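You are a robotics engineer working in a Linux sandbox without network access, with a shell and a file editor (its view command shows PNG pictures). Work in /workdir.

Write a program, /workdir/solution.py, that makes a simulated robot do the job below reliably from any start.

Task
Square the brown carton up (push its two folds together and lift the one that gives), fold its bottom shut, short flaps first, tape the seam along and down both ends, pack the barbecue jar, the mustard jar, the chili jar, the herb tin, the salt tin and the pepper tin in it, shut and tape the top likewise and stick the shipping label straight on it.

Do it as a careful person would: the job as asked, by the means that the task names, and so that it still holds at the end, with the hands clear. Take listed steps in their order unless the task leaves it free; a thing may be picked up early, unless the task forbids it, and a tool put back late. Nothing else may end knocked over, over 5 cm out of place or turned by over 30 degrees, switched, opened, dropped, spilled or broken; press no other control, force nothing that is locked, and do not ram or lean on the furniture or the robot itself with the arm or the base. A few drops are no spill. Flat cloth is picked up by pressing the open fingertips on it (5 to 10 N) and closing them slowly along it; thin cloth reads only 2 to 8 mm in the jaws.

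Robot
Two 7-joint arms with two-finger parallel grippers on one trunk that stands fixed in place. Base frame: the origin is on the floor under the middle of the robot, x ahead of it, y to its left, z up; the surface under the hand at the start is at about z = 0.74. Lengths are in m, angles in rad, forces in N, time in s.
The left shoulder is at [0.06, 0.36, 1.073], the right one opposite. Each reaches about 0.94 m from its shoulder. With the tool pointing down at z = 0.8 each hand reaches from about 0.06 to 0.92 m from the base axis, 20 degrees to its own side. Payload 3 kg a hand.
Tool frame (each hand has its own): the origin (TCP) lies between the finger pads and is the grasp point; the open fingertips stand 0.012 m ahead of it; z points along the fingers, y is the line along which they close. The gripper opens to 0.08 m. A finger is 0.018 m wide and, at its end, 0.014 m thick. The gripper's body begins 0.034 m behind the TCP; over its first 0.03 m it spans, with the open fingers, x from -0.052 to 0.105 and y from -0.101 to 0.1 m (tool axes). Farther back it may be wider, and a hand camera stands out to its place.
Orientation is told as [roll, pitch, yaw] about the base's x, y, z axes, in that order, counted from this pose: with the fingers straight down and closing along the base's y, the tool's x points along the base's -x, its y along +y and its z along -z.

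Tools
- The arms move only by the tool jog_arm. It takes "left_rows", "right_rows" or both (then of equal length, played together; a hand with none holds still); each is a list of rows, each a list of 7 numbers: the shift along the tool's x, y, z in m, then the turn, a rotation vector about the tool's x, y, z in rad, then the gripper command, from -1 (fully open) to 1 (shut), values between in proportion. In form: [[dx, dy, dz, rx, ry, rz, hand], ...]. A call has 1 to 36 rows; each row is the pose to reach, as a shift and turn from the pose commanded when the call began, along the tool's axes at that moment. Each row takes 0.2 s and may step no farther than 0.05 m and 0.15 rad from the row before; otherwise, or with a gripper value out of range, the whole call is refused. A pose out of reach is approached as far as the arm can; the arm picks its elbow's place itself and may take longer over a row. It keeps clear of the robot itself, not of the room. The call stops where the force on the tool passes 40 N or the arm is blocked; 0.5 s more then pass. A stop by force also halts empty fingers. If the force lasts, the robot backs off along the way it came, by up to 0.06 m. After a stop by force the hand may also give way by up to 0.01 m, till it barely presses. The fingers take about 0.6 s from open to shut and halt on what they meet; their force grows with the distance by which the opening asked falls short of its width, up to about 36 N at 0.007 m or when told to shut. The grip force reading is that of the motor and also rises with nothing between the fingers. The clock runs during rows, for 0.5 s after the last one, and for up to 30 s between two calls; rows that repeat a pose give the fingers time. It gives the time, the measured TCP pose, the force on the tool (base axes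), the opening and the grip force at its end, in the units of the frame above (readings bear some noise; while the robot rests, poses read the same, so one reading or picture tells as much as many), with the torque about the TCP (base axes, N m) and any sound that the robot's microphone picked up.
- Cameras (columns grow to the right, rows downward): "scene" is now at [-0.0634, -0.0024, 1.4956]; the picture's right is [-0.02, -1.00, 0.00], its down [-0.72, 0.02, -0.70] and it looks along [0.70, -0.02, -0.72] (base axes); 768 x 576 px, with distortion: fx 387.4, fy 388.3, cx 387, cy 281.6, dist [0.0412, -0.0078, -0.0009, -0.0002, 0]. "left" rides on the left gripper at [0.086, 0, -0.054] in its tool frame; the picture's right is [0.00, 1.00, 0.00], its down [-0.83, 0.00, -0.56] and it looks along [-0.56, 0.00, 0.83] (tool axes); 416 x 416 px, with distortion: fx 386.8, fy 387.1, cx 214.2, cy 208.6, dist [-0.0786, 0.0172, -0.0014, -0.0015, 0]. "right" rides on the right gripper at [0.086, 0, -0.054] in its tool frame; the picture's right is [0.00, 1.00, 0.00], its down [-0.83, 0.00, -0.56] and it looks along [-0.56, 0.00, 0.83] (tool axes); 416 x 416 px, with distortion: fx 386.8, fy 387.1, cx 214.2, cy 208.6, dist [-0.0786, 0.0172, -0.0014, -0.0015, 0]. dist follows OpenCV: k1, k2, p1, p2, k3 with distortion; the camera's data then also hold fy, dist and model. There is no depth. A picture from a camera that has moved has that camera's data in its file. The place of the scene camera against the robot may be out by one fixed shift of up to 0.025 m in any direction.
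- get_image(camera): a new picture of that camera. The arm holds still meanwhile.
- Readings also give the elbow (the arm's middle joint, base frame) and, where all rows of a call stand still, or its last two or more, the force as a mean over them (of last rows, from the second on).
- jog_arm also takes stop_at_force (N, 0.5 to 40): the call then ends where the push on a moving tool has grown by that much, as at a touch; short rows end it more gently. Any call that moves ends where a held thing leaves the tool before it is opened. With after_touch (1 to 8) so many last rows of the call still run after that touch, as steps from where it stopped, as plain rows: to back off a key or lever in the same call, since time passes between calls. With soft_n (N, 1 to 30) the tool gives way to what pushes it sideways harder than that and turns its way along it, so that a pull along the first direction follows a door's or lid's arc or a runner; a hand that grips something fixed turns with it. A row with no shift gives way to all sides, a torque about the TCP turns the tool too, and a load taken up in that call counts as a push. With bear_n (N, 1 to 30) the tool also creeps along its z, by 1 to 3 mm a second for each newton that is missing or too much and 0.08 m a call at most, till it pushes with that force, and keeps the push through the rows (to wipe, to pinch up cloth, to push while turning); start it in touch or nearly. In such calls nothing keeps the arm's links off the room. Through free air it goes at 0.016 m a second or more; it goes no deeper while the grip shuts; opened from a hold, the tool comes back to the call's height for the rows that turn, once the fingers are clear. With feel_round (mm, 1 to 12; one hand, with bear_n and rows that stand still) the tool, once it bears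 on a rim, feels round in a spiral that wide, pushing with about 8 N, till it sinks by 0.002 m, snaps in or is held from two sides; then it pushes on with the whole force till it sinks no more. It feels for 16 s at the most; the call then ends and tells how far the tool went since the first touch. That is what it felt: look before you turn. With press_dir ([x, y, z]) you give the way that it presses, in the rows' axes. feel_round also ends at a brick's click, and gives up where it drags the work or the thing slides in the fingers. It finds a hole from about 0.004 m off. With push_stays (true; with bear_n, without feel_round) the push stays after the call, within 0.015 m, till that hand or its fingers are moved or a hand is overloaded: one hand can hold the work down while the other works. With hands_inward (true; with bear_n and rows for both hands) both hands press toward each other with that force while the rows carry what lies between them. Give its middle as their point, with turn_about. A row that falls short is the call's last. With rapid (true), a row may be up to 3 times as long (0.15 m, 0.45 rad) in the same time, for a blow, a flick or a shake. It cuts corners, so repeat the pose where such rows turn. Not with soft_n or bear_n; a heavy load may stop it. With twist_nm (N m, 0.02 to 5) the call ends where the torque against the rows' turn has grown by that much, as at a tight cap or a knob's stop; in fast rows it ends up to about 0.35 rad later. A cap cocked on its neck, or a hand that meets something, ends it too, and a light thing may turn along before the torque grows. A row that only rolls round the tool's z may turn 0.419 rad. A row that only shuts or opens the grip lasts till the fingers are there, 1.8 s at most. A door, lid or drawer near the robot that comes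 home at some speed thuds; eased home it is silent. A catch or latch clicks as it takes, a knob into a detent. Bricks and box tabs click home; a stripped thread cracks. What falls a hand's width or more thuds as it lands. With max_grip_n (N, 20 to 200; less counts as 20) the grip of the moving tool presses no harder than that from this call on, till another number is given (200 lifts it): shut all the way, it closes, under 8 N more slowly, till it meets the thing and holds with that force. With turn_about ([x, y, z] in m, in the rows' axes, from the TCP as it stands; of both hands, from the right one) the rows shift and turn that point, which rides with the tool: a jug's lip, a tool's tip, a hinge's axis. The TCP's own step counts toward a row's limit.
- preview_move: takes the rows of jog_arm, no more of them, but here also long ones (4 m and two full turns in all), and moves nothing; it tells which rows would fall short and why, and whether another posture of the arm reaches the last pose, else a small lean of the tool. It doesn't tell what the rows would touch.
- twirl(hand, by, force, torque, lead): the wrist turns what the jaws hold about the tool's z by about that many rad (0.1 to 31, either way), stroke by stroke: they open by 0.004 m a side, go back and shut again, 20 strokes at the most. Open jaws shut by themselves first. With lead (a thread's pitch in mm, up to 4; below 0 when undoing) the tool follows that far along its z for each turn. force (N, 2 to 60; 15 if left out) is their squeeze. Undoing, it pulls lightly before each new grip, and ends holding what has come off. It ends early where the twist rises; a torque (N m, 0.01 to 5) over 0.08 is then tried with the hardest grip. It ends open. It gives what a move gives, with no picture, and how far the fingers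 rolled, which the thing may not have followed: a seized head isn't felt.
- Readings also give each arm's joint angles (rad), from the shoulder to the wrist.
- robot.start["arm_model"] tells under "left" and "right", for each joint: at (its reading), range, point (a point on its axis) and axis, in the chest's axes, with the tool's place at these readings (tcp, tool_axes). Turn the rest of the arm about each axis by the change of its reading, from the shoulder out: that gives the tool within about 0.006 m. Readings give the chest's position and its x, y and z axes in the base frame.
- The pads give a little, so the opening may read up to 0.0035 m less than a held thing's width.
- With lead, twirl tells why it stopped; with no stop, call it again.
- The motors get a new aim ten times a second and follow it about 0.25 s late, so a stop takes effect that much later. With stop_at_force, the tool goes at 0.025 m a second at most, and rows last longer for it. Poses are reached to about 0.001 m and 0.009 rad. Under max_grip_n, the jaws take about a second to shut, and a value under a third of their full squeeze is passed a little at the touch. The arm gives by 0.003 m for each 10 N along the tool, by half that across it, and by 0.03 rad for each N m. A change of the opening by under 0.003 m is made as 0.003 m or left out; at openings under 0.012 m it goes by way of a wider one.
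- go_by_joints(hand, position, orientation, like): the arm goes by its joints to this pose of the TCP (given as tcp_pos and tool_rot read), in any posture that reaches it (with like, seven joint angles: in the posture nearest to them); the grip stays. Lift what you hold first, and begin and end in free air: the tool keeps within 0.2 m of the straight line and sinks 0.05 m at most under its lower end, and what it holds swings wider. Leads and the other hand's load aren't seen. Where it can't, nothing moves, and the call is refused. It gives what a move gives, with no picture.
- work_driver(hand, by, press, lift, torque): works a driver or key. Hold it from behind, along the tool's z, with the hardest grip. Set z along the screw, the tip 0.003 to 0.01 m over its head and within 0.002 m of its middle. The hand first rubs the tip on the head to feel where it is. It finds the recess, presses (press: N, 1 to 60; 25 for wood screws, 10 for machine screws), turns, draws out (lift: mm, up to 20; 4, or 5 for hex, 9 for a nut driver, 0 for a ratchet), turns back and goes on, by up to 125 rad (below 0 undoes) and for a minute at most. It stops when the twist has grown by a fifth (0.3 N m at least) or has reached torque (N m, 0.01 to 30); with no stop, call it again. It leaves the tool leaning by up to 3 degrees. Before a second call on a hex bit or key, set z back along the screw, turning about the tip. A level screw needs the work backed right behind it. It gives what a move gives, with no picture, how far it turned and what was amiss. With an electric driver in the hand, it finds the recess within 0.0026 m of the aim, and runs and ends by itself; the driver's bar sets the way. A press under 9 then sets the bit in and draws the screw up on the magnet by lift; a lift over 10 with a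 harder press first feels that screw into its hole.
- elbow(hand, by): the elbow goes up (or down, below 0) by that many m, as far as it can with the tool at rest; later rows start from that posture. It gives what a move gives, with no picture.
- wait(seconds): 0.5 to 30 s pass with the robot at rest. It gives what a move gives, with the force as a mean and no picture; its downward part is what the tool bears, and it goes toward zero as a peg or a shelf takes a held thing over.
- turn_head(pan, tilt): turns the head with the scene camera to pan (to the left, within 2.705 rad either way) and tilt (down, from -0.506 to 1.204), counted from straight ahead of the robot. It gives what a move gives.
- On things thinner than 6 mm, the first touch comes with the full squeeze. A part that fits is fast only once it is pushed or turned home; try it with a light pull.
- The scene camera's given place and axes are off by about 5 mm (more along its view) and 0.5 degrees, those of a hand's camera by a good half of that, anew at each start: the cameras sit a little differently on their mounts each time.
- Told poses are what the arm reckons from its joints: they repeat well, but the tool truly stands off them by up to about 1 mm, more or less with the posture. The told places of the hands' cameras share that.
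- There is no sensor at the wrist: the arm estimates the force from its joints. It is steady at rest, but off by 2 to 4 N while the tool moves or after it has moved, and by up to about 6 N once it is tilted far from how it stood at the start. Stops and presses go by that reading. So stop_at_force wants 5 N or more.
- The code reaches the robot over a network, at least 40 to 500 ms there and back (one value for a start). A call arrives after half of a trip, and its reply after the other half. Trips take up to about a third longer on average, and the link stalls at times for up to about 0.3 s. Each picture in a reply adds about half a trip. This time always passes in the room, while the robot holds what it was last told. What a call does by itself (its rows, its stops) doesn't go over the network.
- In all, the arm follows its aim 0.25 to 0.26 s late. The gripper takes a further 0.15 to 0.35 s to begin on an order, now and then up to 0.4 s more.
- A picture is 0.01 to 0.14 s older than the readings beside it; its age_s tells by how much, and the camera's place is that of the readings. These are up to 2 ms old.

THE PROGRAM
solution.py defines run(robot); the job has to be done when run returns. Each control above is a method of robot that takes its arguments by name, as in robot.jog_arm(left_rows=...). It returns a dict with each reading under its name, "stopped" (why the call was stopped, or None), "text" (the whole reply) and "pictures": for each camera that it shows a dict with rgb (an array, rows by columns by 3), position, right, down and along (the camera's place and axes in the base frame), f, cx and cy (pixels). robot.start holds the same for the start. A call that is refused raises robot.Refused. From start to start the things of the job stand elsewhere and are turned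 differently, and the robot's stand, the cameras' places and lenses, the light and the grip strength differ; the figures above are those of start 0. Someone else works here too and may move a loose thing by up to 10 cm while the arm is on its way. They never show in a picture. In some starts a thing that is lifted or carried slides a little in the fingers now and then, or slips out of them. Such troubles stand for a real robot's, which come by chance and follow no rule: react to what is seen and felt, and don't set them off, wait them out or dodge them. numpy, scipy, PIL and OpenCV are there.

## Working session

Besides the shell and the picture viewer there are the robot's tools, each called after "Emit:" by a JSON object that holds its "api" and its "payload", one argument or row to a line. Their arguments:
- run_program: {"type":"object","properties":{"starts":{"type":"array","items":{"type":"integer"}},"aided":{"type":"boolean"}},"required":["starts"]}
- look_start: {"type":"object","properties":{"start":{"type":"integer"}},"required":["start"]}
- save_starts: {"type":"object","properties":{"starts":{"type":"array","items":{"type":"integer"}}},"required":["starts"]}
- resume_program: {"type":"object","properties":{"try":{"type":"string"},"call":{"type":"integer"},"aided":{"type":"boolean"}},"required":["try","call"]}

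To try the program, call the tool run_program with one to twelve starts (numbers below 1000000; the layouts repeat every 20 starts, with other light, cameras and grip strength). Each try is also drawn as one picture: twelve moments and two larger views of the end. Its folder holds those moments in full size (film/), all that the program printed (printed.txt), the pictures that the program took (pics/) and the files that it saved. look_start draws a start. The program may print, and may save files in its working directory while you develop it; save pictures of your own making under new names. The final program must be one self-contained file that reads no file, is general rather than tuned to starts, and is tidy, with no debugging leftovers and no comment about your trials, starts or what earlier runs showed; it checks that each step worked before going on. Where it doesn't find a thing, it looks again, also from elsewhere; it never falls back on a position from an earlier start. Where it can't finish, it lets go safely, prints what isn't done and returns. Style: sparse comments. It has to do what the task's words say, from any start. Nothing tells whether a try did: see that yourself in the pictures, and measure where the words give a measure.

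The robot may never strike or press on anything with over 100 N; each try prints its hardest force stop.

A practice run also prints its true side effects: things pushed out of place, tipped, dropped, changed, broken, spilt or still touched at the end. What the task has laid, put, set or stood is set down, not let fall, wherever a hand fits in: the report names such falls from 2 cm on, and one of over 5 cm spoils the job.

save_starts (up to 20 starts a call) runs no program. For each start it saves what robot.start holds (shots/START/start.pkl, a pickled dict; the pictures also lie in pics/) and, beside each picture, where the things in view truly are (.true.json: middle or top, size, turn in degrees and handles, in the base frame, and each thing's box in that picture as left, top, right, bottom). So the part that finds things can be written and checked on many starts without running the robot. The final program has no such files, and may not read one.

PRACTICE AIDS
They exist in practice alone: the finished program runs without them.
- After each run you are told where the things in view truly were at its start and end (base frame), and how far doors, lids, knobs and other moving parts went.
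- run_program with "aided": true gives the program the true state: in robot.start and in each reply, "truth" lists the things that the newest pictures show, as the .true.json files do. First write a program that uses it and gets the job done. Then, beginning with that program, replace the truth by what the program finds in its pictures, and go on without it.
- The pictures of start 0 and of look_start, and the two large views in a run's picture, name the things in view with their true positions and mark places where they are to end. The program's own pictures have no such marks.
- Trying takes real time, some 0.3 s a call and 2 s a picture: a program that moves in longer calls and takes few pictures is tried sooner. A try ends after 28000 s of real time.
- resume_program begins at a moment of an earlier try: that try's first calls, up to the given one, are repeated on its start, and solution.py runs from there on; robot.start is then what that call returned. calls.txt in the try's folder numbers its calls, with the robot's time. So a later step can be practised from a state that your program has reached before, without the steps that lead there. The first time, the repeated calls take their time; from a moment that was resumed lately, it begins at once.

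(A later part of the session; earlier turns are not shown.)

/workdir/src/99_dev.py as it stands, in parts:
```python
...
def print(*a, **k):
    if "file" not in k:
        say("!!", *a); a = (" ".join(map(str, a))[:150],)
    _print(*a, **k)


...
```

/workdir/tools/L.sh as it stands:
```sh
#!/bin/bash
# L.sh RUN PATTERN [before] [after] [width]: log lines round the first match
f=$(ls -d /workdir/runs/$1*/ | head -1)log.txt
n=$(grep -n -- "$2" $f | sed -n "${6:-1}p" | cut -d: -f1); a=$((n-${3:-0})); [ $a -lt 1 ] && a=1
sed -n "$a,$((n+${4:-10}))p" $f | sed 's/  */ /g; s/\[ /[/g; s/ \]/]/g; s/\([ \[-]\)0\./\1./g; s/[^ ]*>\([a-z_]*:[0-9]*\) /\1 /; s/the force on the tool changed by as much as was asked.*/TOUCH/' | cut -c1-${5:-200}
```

```bash
cd /workdir && cat src/00_base.py src/10_bot.py
```

```text
"""Erects, tapes, packs, shuts and labels a carton with two arms."""
import math
from functools import partial
from itertools import product

import cv2
import numpy as np
from scipy.spatial.transform import Rotation, Slerp

HANDS = ("left", "right")
X, Y, Z = np.eye(3)
OUTWARD = {"left": Y, "right": -Y}
ELBOW = 0.2  # third joint of the plain posture
TOOL_DOWN = np.diag([-1.0, 1.0, -1.0])
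OPEN, SHUT = 0.08, 0.0
TIP, PAD = 0.011, 0.009  # TCP to the finger's end; half a finger's width
HAND_POINTS = np.array([(x, y * s, z) for s in (1, -1) for x, y, z in (
    *((x, y, z) for x in (-0.01, 0.01) for y, z in ((0.038, 0.011), (0.052, 0.011), (0.064, -0.018))),
    *((x, y, -0.035) for x in (-0.025, 0.025) for y in (0.04, 0.07, 0.1)),
    (-0.052, 0.016, -0.045), (0.074, 0.02, -0.05), (0.108, 0.02, -0.05))])
WRIST_POINTS = np.array([(x, y, -0.2) for x in (-0.05, 0.05) for y in (-0.05, 0.05)])

TABLE = 0.74
CARD, FLAP, WALL = 0.0037, 0.083, 0.101
HALF_L, HALF_W = 0.12, 0.085  # the carton's inside
FOLD = HALF_L + HALF_W
UPRIGHT, UPTURNED = 0.1052, 0.1897  # height of the shut end that faces up
ITEMS = {"barbecue jar": 0.074, "mustard jar": 0.074, "chili jar": 0.074,
         "herb tin": 0.058, "salt tin": 0.058, "pepper tin": 0.058}
ITEM_R, GRASP_DEPTH = 0.025, 0.005
STANDING, FLARED, OPENED = (0, 0, 0, 0), (-60, -60, 0, 0), (-60, -60, -67, -67)  # degrees inward: long, then short flaps
TUCKED, FOLDED, CLOSED = (-60, -60, 55, 55), (44, 44, 90, 90), (90, 90, 90, 90)
ROLLER, ROLLER_R = np.array([-0.1745, -0.034, 0.0]), 0.012  # from the grasp, which lies close to the gun's heavy head
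GUN_MID, GUN_LEAN = 0.029, 15  # leaning pads span more of the handle
GUN_SAG = 0.0055  # half of what the roller sinks in a weak grip, till the handle meets the camera
GUN_TAIL, GUN_SPAN = -0.102, 0.289  # a grasp at the handle's end, and from there to the roller's rim
GUN_POINTS = np.array([(a, b, 0.03) for a, b in ((-0.117, 0), (-0.06, 0), (0, 0.03), (0, -0.03), (0.03, 0.065), (0.068, 0.08),
                                                 (0.11, 0.06), (0.09, -0.035), (0.175, -0.046), (0.187, -0.03))])
LABEL_L, LABEL_W, FEEDER = 0.114, 0.076, 0.075


class Trouble(Exception):
    pass


def vec(*a):
    return np.array(a, float)


def norm(v):
    return float(np.linalg.norm(v))


def unit(v):
    return np.asarray(v, float) / norm(v)


def sin(deg):
    return math.sin(math.radians(deg))


def cos(deg):
    return math.cos(math.radians(deg))


def bearing(v):
    return math.degrees(math.atan2(v[1], v[0]))


def wrapped(deg):
    return (deg + 180) % 360 - 180


def turn(axis, deg):
    return Rotation.from_rotvec(unit(axis) * math.radians(deg)).as_matrix()


def rotvec(R):
    return Rotation.from_matrix(R).as_rotvec()


def axes(z, x):
    z = unit(z)
    x = unit(x - (x @ z) * z)
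    return np.column_stack([x, np.cross(z, x), z])


def down(yaw=0.0):
    return turn(Z, yaw) @ TOOL_DOWN


def blend(keys, steps):
    """Tuples between the keys, no farther apart than steps; the first key is left out."""
    out = []
    for a, b in zip(keys, keys[1:]):
        a, b = np.array(a, float), np.array(b, float)
        n = max(1, math.ceil(np.max(np.abs(b - a) / steps) - 1e-6))
        out += [a + (b - a) * k / n for k in range(1, n + 1)]
    return out


class Place:
    """A frame over the table: d ahead along the heading (degrees), side to its left, z from the height top."""

    def __init__(self, x, y, heading=0.0, top=0.0, flaps=None, roll=0):
        self.x, self.y, self.heading = float(x), float(y), float(heading)
        self.top, self.flaps, self.roll = top, flaps, roll
        self.xy = vec(x, y)
        self.d, self.side = vec(cos(heading), sin(heading), 0), vec(-sin(heading), cos(heading), 0)

    def at(self, s=0.0, l=0.0, z=0.0):
        return vec(self.x, self.y, TABLE + self.top + z) + s * self.d + l * self.side

    def world(self, points):
        return self.at() + points @ np.array([self.d, self.side, Z])

    def local(self, p):
        q = np.asarray(p, float)[..., :2] - (self.x, self.y)
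        return q @ self.d[:2], q @ self.side[:2]

    def key(self):
        return self.x, self.y, self.heading

    def gap(self, other):
        return math.hypot(self.x - other.x, self.y - other.y)


class Arm:
    """Kinematics of one arm, in the base frame."""

    def __init__(self, start, hand):
        m = start["arm_model"][hand]
        chest, C = np.array(start["chest position"]), np.array(start["chest axes"]).T
        self.at, self.range = np.array(m["at"]), np.array(m["range"])
        self.point = np.array(m["point"]) @ C.T + chest
        self.axis = np.array([unit(C @ a) for a in m["axis"]])
        self.tcp = C @ m["tcp"] + chest
        self.tool = Rotation.from_matrix(C @ np.array(m["tool_axes"]).T).as_matrix()
        self.cross = [np.cross(np.eye(3), a) for a in self.axis]

    def chain(self, q):
        R, t, points, lines = np.eye(3), np.zeros(3), [], []
        for p, a, K, d in zip(self.point, self.axis, self.cross, q - self.at):
            points.append(R @ p + t)
            lines.append(R @ a)
            S = np.eye(3) + math.sin(d) * K + (1 - math.cos(d)) * K @ K
            R, t = R @ S, R @ (p - S @ p) + t
        return R @ self.tcp + t, R @ self.tool, np.array(points), np.array(lines)

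    def solve(self, p, R, q, rounds=40):
        """Joints for a pose, near q; the third one, which sets the elbow's place, stays as it is."""
        q = np.array(q, float)
        lo, hi = self.range.T + [[0.03], [-0.03]]
        lo[3] = 0.5  # a stretched elbow is singular
        for _ in range(rounds):
            pc, Rc, points, lines = self.chain(q)
            e = np.r_[p - pc, 0.3 * rotvec(R @ Rc.T)]
            if norm(e) < 3e-4:
                break
            J = np.vstack([np.cross(lines, pc - points).T, 0.3 * lines.T])
            W = np.clip(np.minimum(q - lo, hi - q) / 0.4, 0.02, 1) * (np.arange(7) != 2)
            dq = W * (J.T @ np.linalg.solve((J * W) @ J.T + 1e-4 * np.eye(6), e))
            q = np.clip(q + dq * min(1, 0.3 / max(np.abs(dq).max(), 1e-9)), lo, hi)
        return q, norm(e)

    def margin(self, q):
        return np.min(np.minimum(q - self.range[:, 0], self.range[:, 1] - q))

    def unwind(self, q, elbow=ELBOW):
        """Postures of the same tool pose, from q on until the third joint is at elbow."""
        p, R = self.chain(q)[:2]
        way = [q]
        for third in np.linspace(q[2], elbow, math.ceil(abs(q[2] - elbow) / 0.1) + 1)[1:]:
            q, error = self.solve(p, R, q + vec(-1, 0, 1, 0, 0, 0, 0) * (third - q[2]), 15)
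            if error > 0.002 or self.margin(q) < min(0.15, self.margin(way[0]) - 0.02):
                break
            way.append(q)
        return way

    def posture(self, p, R):
        def cost(q, e):
            return 100 * e + 0.3 * abs(q[4]) + 3 * max(0, 0.4 - self.margin(q))
        seeds = ((0, 0), (0, -2.2), (0, 1.6), (1.2, 0.6), (1.2, -1.8), (-1.2, 0.6), (-1.2, -1.8), (2.3, -1), (2.3, 1))
        return min((self.solve(p, R, [0.1, 0.2, ELBOW, 2.1, q5, 1.1, q7]) for q5, q7 in seeds), key=lambda r: cost(*r))[0]


class Bot:
    """Moves the hands through base-frame poses (position, axes, opening); a missing part stays as it is."""

    def __init__(self, robot):
        self.robot, self.last = robot, robot.start
        self.arm = {h: Arm(robot.start, h) for h in HANDS}
        self.p, self.R, self.w = {}, {}, {h: self.width(h) for h in HANDS}
        self.sounds = ""
        self.sync(*HANDS)

    def call(self, name, **kw):
        reply = getattr(self.robot, name)(**kw)
        if "left_tcp_pos" in reply:
            self.last = reply
        self.sounds += "".join(line for line in reply["text"].splitlines() if "heard" in line)
        return reply

    def heard(self, sound):
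        found, self.sounds = sound in self.sounds, ""
        return found

    def pos(self, h):
        return np.array(self.last[h + "_tcp_pos"], float)

    def rot(self, h):
        return Rotation.from_euler("xyz", self.last[h + "_tool_rot"]).as_matrix() @ TOOL_DOWN

    def joints(self, h):
        return np.array(self.last[h + "_joint angles"], float)

    def force(self, h):
        return np.array(self.last[h + "_contact_force"], float)

    def width(self, h):
        return self.last[h + "_grip_width"]

    def sync(self, *hands):
        for h in hands:
            self.p[h], self.R[h] = self.pos(h), self.rot(h)

    def wait(self, seconds):
        self.call("wait", seconds=seconds)

    def play(self, paths, may_stop=False, **kw):
        """Runs one pose a row; tells whether the move was stopped."""
        n = max(map(len, paths.values()))
        paths = {h: list(path) + [path[-1]] * (n - len(path)) for h, path in paths.items()}
        for i in range(0, n, 36):
            rows = {h + "_rows": [[*(self.R[h].T @ (p - self.p[h])).tolist(), *rotvec(self.R[h].T @ R).tolist(),
                                   float(np.clip(1 - 2 * w / OPEN, -1, 1))] for p, R, w in path[i:i + 36]]
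                    for h, path in paths.items()}
            reply = self.call("jog_arm", **rows, **kw)
            for h, path in paths.items():
                self.p[h], self.R[h], self.w[h] = path[i:i + 36][-1]
            if reply["stopped"] or "out of reach" in reply["text"]:
                self.sync(*paths)
                if not may_stop:
                    raise Trouble("a move fell short (%s)" % (reply["stopped"] or "out of reach"))
                return True
        return False

    def line(self, h, way, step, angle):
        p0, R0, w0 = self.p[h], self.R[h], self.w[h]
        rows = []
        for pose in way if isinstance(way, list) else [way]:
            pose = pose if isinstance(pose, tuple) else (pose,)
            p, R, w = (new if new is not None else old for new, old in zip(pose + (None, None), (p0, R0, w0)))
            rv = rotvec(R0.T @ R)
            n = max(1, math.ceil(norm(p - p0) / step), math.ceil(norm(rv) / angle))
            rows += [(p0 + (p - p0) * k / n, R0 @ Rotation.from_rotvec(rv * k / n).as_matrix(), w) for k in range(1, n + 1)]
            p0, R0, w0 = p, R, w
        return rows

    def go(self, left=None, right=None, step=0.04, angle=0.13, **kw):
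        """Straight lines to a pose or through a list of poses."""
        ways = {h: way for h, way in zip(HANDS, (left, right)) if way is not None}
        return self.play({h: self.line(h, way, step, angle) for h, way in ways.items()}, **kw)

    def shift(self, left=None, right=None, **kw):
        return self.go(*(None if by is None else self.p[h] + by for h, by in zip(HANDS, (left, right))), **kw)

    def grip(self, left=None, right=None, **kw):
        return self.go(*(None if w is None else [(None, None, w)] * 2 for w in (left, right)), **kw)

    def rise(self, z, hands=HANDS, **kw):
        low = {h: np.r_[self.p[h][:2], z] for h in hands if self.p[h][2] < z - 0.005}
        if low:
            self.go(**low, **kw)

    def swing(self, h, p, R, w):
        """Rows on a straight line, turning the way the joints would."""
        arm = self.arm[h]
        q0, q1 = arm.unwind(self.joints(h))[-1], arm.posture(p, R)
        f = np.linspace(0, 1, 9)
        Rs = [self.R[h]] + [arm.chain(q0 + (q1 - q0) * s)[1] for s in f[1:-1]] + [R]
        stride = norm(p - self.p[h]) / 8 / 0.045
        cost = np.r_[0, np.cumsum([max(stride, norm(rotvec(a.T @ b)) / 0.14, 1e-3) for a, b in zip(Rs, Rs[1:])])]
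        t = np.minimum(np.linspace(0, cost[-1], math.ceil(cost[-1]) + 1)[1:], cost[-1])
        turns = Slerp(cost, Rotation.from_matrix(Rs))(t).as_matrix()
        return [(self.p[h] + (p - self.p[h]) * s, Rk, w) for s, Rk in zip(np.interp(t, cost, f), turns)]

    def travel(self, left=None, right=None):
        """Through free air to poses that may be turned a long way; the hands keep apart while they turn."""
        goals = {h: (*goal, self.w[h])[:3] for h, goal in zip(HANDS, (left, right)) if goal is not None}

        def spread(p):
            lack = max(0.0, 0.3 - (p["left"][1] - p["right"][1]))
            return {h: p[h] + OUTWARD[h] * lack / len(goals) for h in goals} if lack > 0.01 else None

        start, end = spread(self.p), spread({**self.p, **{h: goal[0] for h, goal in goals.items()}})
        if start:
            self.go(**start, may_stop=True)
        self.play({h: self.swing(h, end[h] if end else p, R, w) for h, (p, R, w) in goals.items()})
        for h in goals:
            self.settle(h)
        self.sync(*goals)
        self.go(**goals)

    def by_joints(self, h, p, R, q):
        self.call("go_by_joints", hand=h, position=p.tolist(), like=q.tolist(),
                  orientation=Rotation.from_matrix(R @ TOOL_DOWN).as_euler("xyz").tolist())
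        self.sync(h)

    def settle(self, h, elbow=ELBOW, slack=4):
        """Brings an elbow that has drifted back, in short steps so that the tool stays put."""
        way, p, R = self.arm[h].unwind(self.joints(h), elbow), self.p[h], self.R[h]
        if len(way) > slack:
            for k in np.linspace(0, len(way) - 1, math.ceil((len(way) - 1) / 6) + 1)[1:]:
                self.by_joints(h, p, R, way[round(k)])

    def elbows_up(self):
        for h in HANDS:
            _, shoulder, _, elbow, wrist = self.arm[h].chain(self.joints(h))[2][:5]
            line = unit(wrist - shoulder)
            if unit(np.cross(line, elbow - shoulder)) @ unit(np.cross(line, Z)) < cos(25):
                self.call("elbow", hand=h, by=0.3)

    def repose(self, h, p, R):
        self.by_joints(h, p, R, self.arm[h].posture(p, R))

    def bear(self, h, force, stays=False):
        """Presses straight down from a touch."""
        self.play({h: [(self.p[h], self.R[h], self.w[h])] * 4}, bear_n=force,
                  press_dir=(self.R[h].T @ -Z).tolist(), push_stays=stays)
        self.sync(h)
```

```bash
cd /workdir && d=$(ls -d runs/103_start121*/) && ls $d $d/film | head -40 && ls $d/pics | awk -F_ '$1>230 && $1<290' | tr '\n' ' '; cat src/20_poses.py
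```

```text
runs/103_start121/:
calls.txt
film
film.png
log.txt
pics
printed.txt
shots.pkl
solution.py
states.pkl

runs/103_start121//film:
00_0s.png
01_30s.png
02_53s.png
03_90s.png
04_114s.png
05_193s.png
06_243s.png
07_375s.png
08_469s.png
09_645s.png
10_757s.png
11_837s.png


def raised(pose, by):
    return (pose[0] + Z * by, *pose[1:])


def moved(pose, by):
    return (pose[0] + by, *pose[1:])


def parked(hand):
    return vec(0.3, 0, 1.13) + OUTWARD[hand] * 0.5, down()


def fingers(tips, inward, lean, w=SHUT):
    """Fingers down, the camera outward, the hand leaning outward; tips is the middle of their ends."""
    R = axes(inward * sin(lean) - Z * cos(lean), -inward)
    return tips - R[:, 2] * TIP, R, w


def on_flap(hinge, inward, deg, r, lean, inside=False):
    """Shut fingers r from the hinge of a flap that is folded deg inward."""
    along, outer = Z * cos(deg) + inward * sin(deg), Z * sin(deg) - inward * cos(deg)
    R = fingers(hinge, inward, lean)[1]
    corner = PAD * abs(R[:, 0] @ outer)
    if inside:
        tips = hinge + r * along - outer * corner
    elif deg >= -lean:
        tips = hinge + r * along + outer * (CARD + corner)
    else:  # the flap's edge rides on the fingers' side
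        tips = hinge + FLAP * along + outer * CARD + R[:, 0] * PAD + R[:, 2] * (FLAP - r)
    return fingers(tips, inward, lean)


def hinges(box, kind):
    """Hinge and inward direction of the left hand's flap and of the right hand's."""
    if kind == "long":
        return [(box.at(0, s * HALF_W, -CARD), -s * box.side) for s in (1, -1)]
    return [(box.at(s * HALF_L, 0, -0.0072), -s * box.d) for s in (1, -1)]


def flap_arc(hinge, keys, inside=False):
    return [on_flap(*hinge, *k, inside) for k in [keys[0]] + blend(keys, (6, 0.01, 6))]


def closing(hinge, start, end):
    """A long flap's arc; the push is far from the hinge where it acts sideways."""
    return [on_flap(*hinge, deg, np.interp(deg, (-62, -10, 40), (0.068, 0.076, 0.056)), np.interp(deg, (-10, 40), (15, 42)))
            for deg in np.linspace(start, end, 2 + int(abs(end - start) / 6))]


def holding(box, deg):
    """The left hand, rolled to lay a finger on the near short flap and the end of its body on the far one.

    The finger follows the flap's arc by closing. Nearer to the hinge it bears harder, which keeps the empty carton from sliding."""
    r, far = (0.053, 0.062) if box.top == UPTURNED else (0.072, 0.07)
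    s, z = r * sin(deg) - HALF_L - CARD / 2, r * cos(deg) - 0.0045
    span = far - s
    roll = math.degrees(math.asin(0.048 / span))
    half = span * cos(roll) - 0.099
    R = fingers(box.at(), -box.side, 10)[1] @ turn(X, roll)
    return box.at(s, 0.049, z) - R @ (PAD, -half, TIP), R, 2 * half


def squaring(flat, deg, press=0.0, firm=1.0):
    """Both hands while the flat carton's walls stand at deg: the left one backs the fold that stays down."""
    u = -flat.side
    wall, out = u * cos(deg) + Z * sin(deg), u * sin(deg) - Z * cos(deg)
    squeeze = firm * np.interp(deg, [2, 6, 12, 25, 40, 80], [0.015, 0.015, 0.008, 0.004, 0.002, 0.0])
    fold = flat.at(0, FOLD - np.interp(deg, [2, 70], [0, 0.11]), CARD)

    lean = np.interp(deg, [42, 72], [0, 27])
    p, R, _ = fingers(fold + Z * (0.017 * sin(lean)), u, lean)
    p = p + R[:, 0] * PAD
    overlap = max((p + R @ corner - fold) @ out + CARD for corner in (vec(-PAD, 0, TIP), vec(-0.052, 0, -0.045)))
    left = p + u * (squeeze - (overlap / sin(deg) if deg > 50 else CARD * sin(deg))), R, 0.05

    lean = np.interp(deg, [20, 95], [8.6, 49])
    off = CARD * max(sin(lean), sin(deg - lean)) + 0.007 * max(0, sin(deg - lean - 90))
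    p, R, _ = fingers(fold + u * (2 * HALF_L - squeeze) + wall * (2 * HALF_W - press), -u, -lean)
    return left, (p + R[:, 0] * (PAD + off) + R[:, 2] * np.interp(deg, [2, 20], [0.0045, 0.006]), R, 0.05)


def pinching(middle, across, half, roll, tilt, w):
    """Level hands with their fingertips on opposite walls, wrists raised; across points from left to right."""
    poses = []
    for z in (across, -across):
        R = turn(across, roll) @ axes(z, Z) @ turn(Y, -tilt * cos(roll))
        poses.append((middle - z * (half + PAD * abs(sin(tilt * cos(roll)))) - R[:, 2] * TIP, R, w))
    return poses


def gun_pose(box, s, z, rise):
    """The gun with its roller at (s, z) over the seam and its handle rise degrees above the way back."""
    R = axes(box.side, Z * sin(rise) - box.d * cos(rise))
    return box.at(s, -GUN_SAG, z) - R @ ROLLER, R @ turn(Y, -GUN_LEAN), SHUT


def on_gun(gun, z, lean=GUN_LEAN):
    return gun.at(z=z), down(gun.heading) @ turn(Y, -lean)


def slot(name):
    """Jars stand in a row on the left, tins on the right; the middle ones come last."""
    k = list(ITEMS).index(name)
    return (-0.077, 0.077, 0.0)[k % 3], (0.044, -0.030)[k // 3]


def packing_lean(name):
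    """Over the left row the hand leans so that its camera clears the flap."""
    return -20 if slot(name)[1] > 0 else 0


def packing(box, name, s, l):
    """The hand sets an item down; at the ends it rolls inward to clear the wall, and the item rights itself."""
    roll = np.clip(s / 0.077, -1, 1) * (12 if "jar" in name else 15)
    up = Z * cos(roll) - box.d * sin(roll)
    foot = box.at(s, l, (0.0072 if s else CARD) - box.top) + Z * 0.025 * abs(sin(roll))
    return foot + up * (ITEMS[name] - GRASP_DEPTH), axes(-up, box.side) @ turn(Y, -packing_lean(name))


def label_pose(p, heading, pitch, w):
    ahead = vec(cos(heading), sin(heading), 0)
    return p, axes(ahead * cos(pitch) - Z * sin(pitch), np.cross(Z, ahead)), w
```

```bash
cd /workdir && python3 -c "
from PIL import Image
d='runs/103_start121/'
ims=[Image.open(d+p).convert('RGB').resize((416,416)) if 'pics' in p else Image.open(d+p).convert('RGB') for p in ['pics/273_right.png','pics/276_right.png','film/08_469s.png']]
W=sum(i.width for i in ims);H=max(i.height for i in ims)
o=Image.new('RGB',(W,H));x=0
for i in ims:o.paste(i,(x,0));x+=i.width
o.save('v/a.png');print(o.size)"
```

```text
(1472, 416)
```

View /workdir/v/a.png

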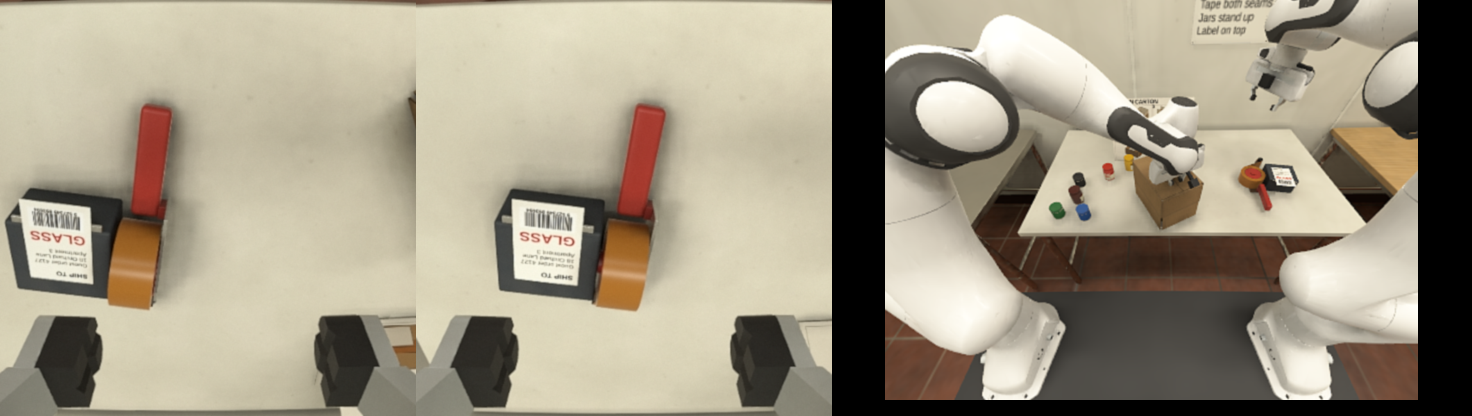

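```bash
cd /workdir && tools/L.sh 103_start119 "!! stick" 9 4 250; echo; tools/L.sh 103_start124 "!! stick" 5 4 250; cat tools/ed.py | head -40
```

```text
 678 1102.3 lay_label:1831 | r [.513 -.081 .891] F[2 4 1] w0.0003 q[.4 .3 .2 2.6 .2 -.3 1.4]
 679 1103.8 lay_label:1832 | l [.582 -.04 .874] F[0 1 1] w0.0000 q[.3 .7 .3 1.7 . .9 -2.]
 680 1105.2 lay_label:1833 | l [.581 -.04 .86] F[-1 0 1] w0.0000 q[.3 .7 .3 1.7 . .9 -2.]
 681 1106.6 lay_label:1834 | l [.582 -.04 .859] F[-4 2 10] w0.0000 q[.3 .7 .3 1.7 . .9 -2.]
 682 1108.0 lay_label:1835 | r [.513 -.081 .891] F[2 1 0] w0.0123 q[.4 .3 .2 2.6 .2 -.3 1.4]
 683 1110.4 lay_label:1837 | r [.491 -.094 .891] F[3 1 0] w0.0123 q[.4 .2 .2 2.7 .2 -.4 1.4]
 684 1111.3 lay_label:1838 | r [.47 -.107 .92] F[2 1 0] w0.0123 q[.3 .1 .3 2.8 .1 -.3 1.5]
 685 1113.0 lay_label:1839 | l [.609 .07 .954] F[-1 -1 -1] w0.0000 q[.1 .4 .3 1.8 .1 1.1 -2.2]
 686 1114.7 lay_label:1840 | r [.556 -.056 1.065] F[0 0 -1] w0.0123 q[.3 .1 .3 2. -. 1.1 1.6] >> right hand out of reach, approached as far as the arm can: row 5 (row 5: the arm would meet the other arm; short by .003 m and .017 rad)
!! stick the label on: a move fell short (out of reach)
 687 1115.8 let_go:1003 | l [.609 .07 .954] F[-1 0 2] w0.0000 q[.1 .4 .3 1.8 .1 1.1 -2.2] | r [.556 -.056 1.065] F[0 0 -1] w0.0123 q[.3 .1 .3 2. -. 1.1 1.6]
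 688 1117.2 let_go:1019 | l [.609 .07 .954] F[-1 0 1] w0.0199 q[.1 .4 .3 1.8 .1 1.1 -2.2] | r [.556 -.056 1.065] F[1 0 -1] w0.0322 q[.3 .1 .3 2. -. 1.1 1.6]
 689 1118.5 let_go:1020 | l [.616 .075 1.013] F[-2 -1 0] w0.0199 q[.1 .4 .3 1.7 .1 1.2 -2.2] | r [.555 -.056 1.125] F[1 0 -2] w0.0322 q[.3 .1 .3 1.9 -. 1.2 1.6]
 690 1119.6 let_go:1021 | l [.616 .075 1.071] F[-1 0 0] w0.0199 q[.1 .3 .4 1.6 .1 1.3 -2.2]

 624 1085.8 lay_label:1835 | r [.532 -.106 .89] F[-1 0 0] w0.0123 q[.3 .3 .3 2.6 .3 -.3 1.3]
 625 1088.2 lay_label:1837 | r [.51 -.118 .891] F[-2 2 0] w0.0123 q[.2 .2 .3 2.7 .3 -.3 1.3]
 626 1089.2 lay_label:1838 | r [.488 -.131 .921] F[-2 1 -1] w0.0123 q[.1 .1 .4 2.8 .1 -.3 1.4]
 627 1090.8 lay_label:1839 | l [.635 .043 .954] F[0 0 0] w0.0000 q[.2 .6 .3 1.6 .1 1.2 -2.2]
 628 1092.5 lay_label:1840 | r [.577 -.081 1.065] F[-2 0 0] w0.0123 q[.1 .1 .4 1.9 -.1 1.1 1.6] >> right hand out of reach, approached as far as the arm can: row 5 (row 5: the arm would meet the other arm; short by .003 m and .017 rad)
!! stick the label on: a move fell short (out of reach)
 629 1093.7 let_go:1003 | l [.635 .043 .954] F[-2 0 1] w0.0000 q[.2 .6 .3 1.6 .1 1.2 -2.2] | r [.577 -.081 1.065] F[-1 0 -1] w0.0123 q[.1 .1 .4 1.9 -.1 1.1 1.6]
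 630 1095.1 let_go:1019 | l [.635 .043 .954] F[-2 1 1] w0.0201 q[.2 .6 .3 1.6 .1 1.2 -2.2] | r [.577 -.081 1.065] F[-1 0 -1] w0.0324 q[.1 .1 .4 1.9 -.1 1.1 1.6]
 631 1096.4 let_go:1020 | l [.641 .047 1.012] F[0 0 0] w0.0201 q[.2 .5 .3 1.5 .1 1.3 -2.2] | r [.577 -.081 1.124] F[-2 1 -1] w0.0324 q[.1 .1 .4 1.8 -. 1.2 1.6]
 632 1097.5 let_go:1021 | l [.642 .046 1.07] F[-1 -2 0] w0.0201 q[.2 .5 .4 1.4 .1 1.4 -2.2]
def sub(f,a,b):
    f='/workdir/src/'+{'B':'10_bot.py','P':'20_poses.py','J':'40_job.py','C':'00_base.py','E':'30_eyes.py','D':'99_dev.py','R':'90_run.py'}.get(f,f)
    s=open(f).read(); assert s.count(a)==1,(f,a,s.count(a)); open(f,'w').write(s.replace(a,b))
def span(f,a,b,new):
    f='/workdir/src/'+{'B':'10_bot.py','P':'20_poses.py','J':'40_job.py','C':'00_base.py','E':'30_eyes.py','D':'99_dev.py','R':'90_run.py'}.get(f,f)
    s=open(f).read(); assert s.count(a)==1,(f,a,s.count(a)); i=s.index(a); j=s.index(b,i+len(a)) if b else len(s); open(f,'w').write(s[:i]+new+s[j:])
```

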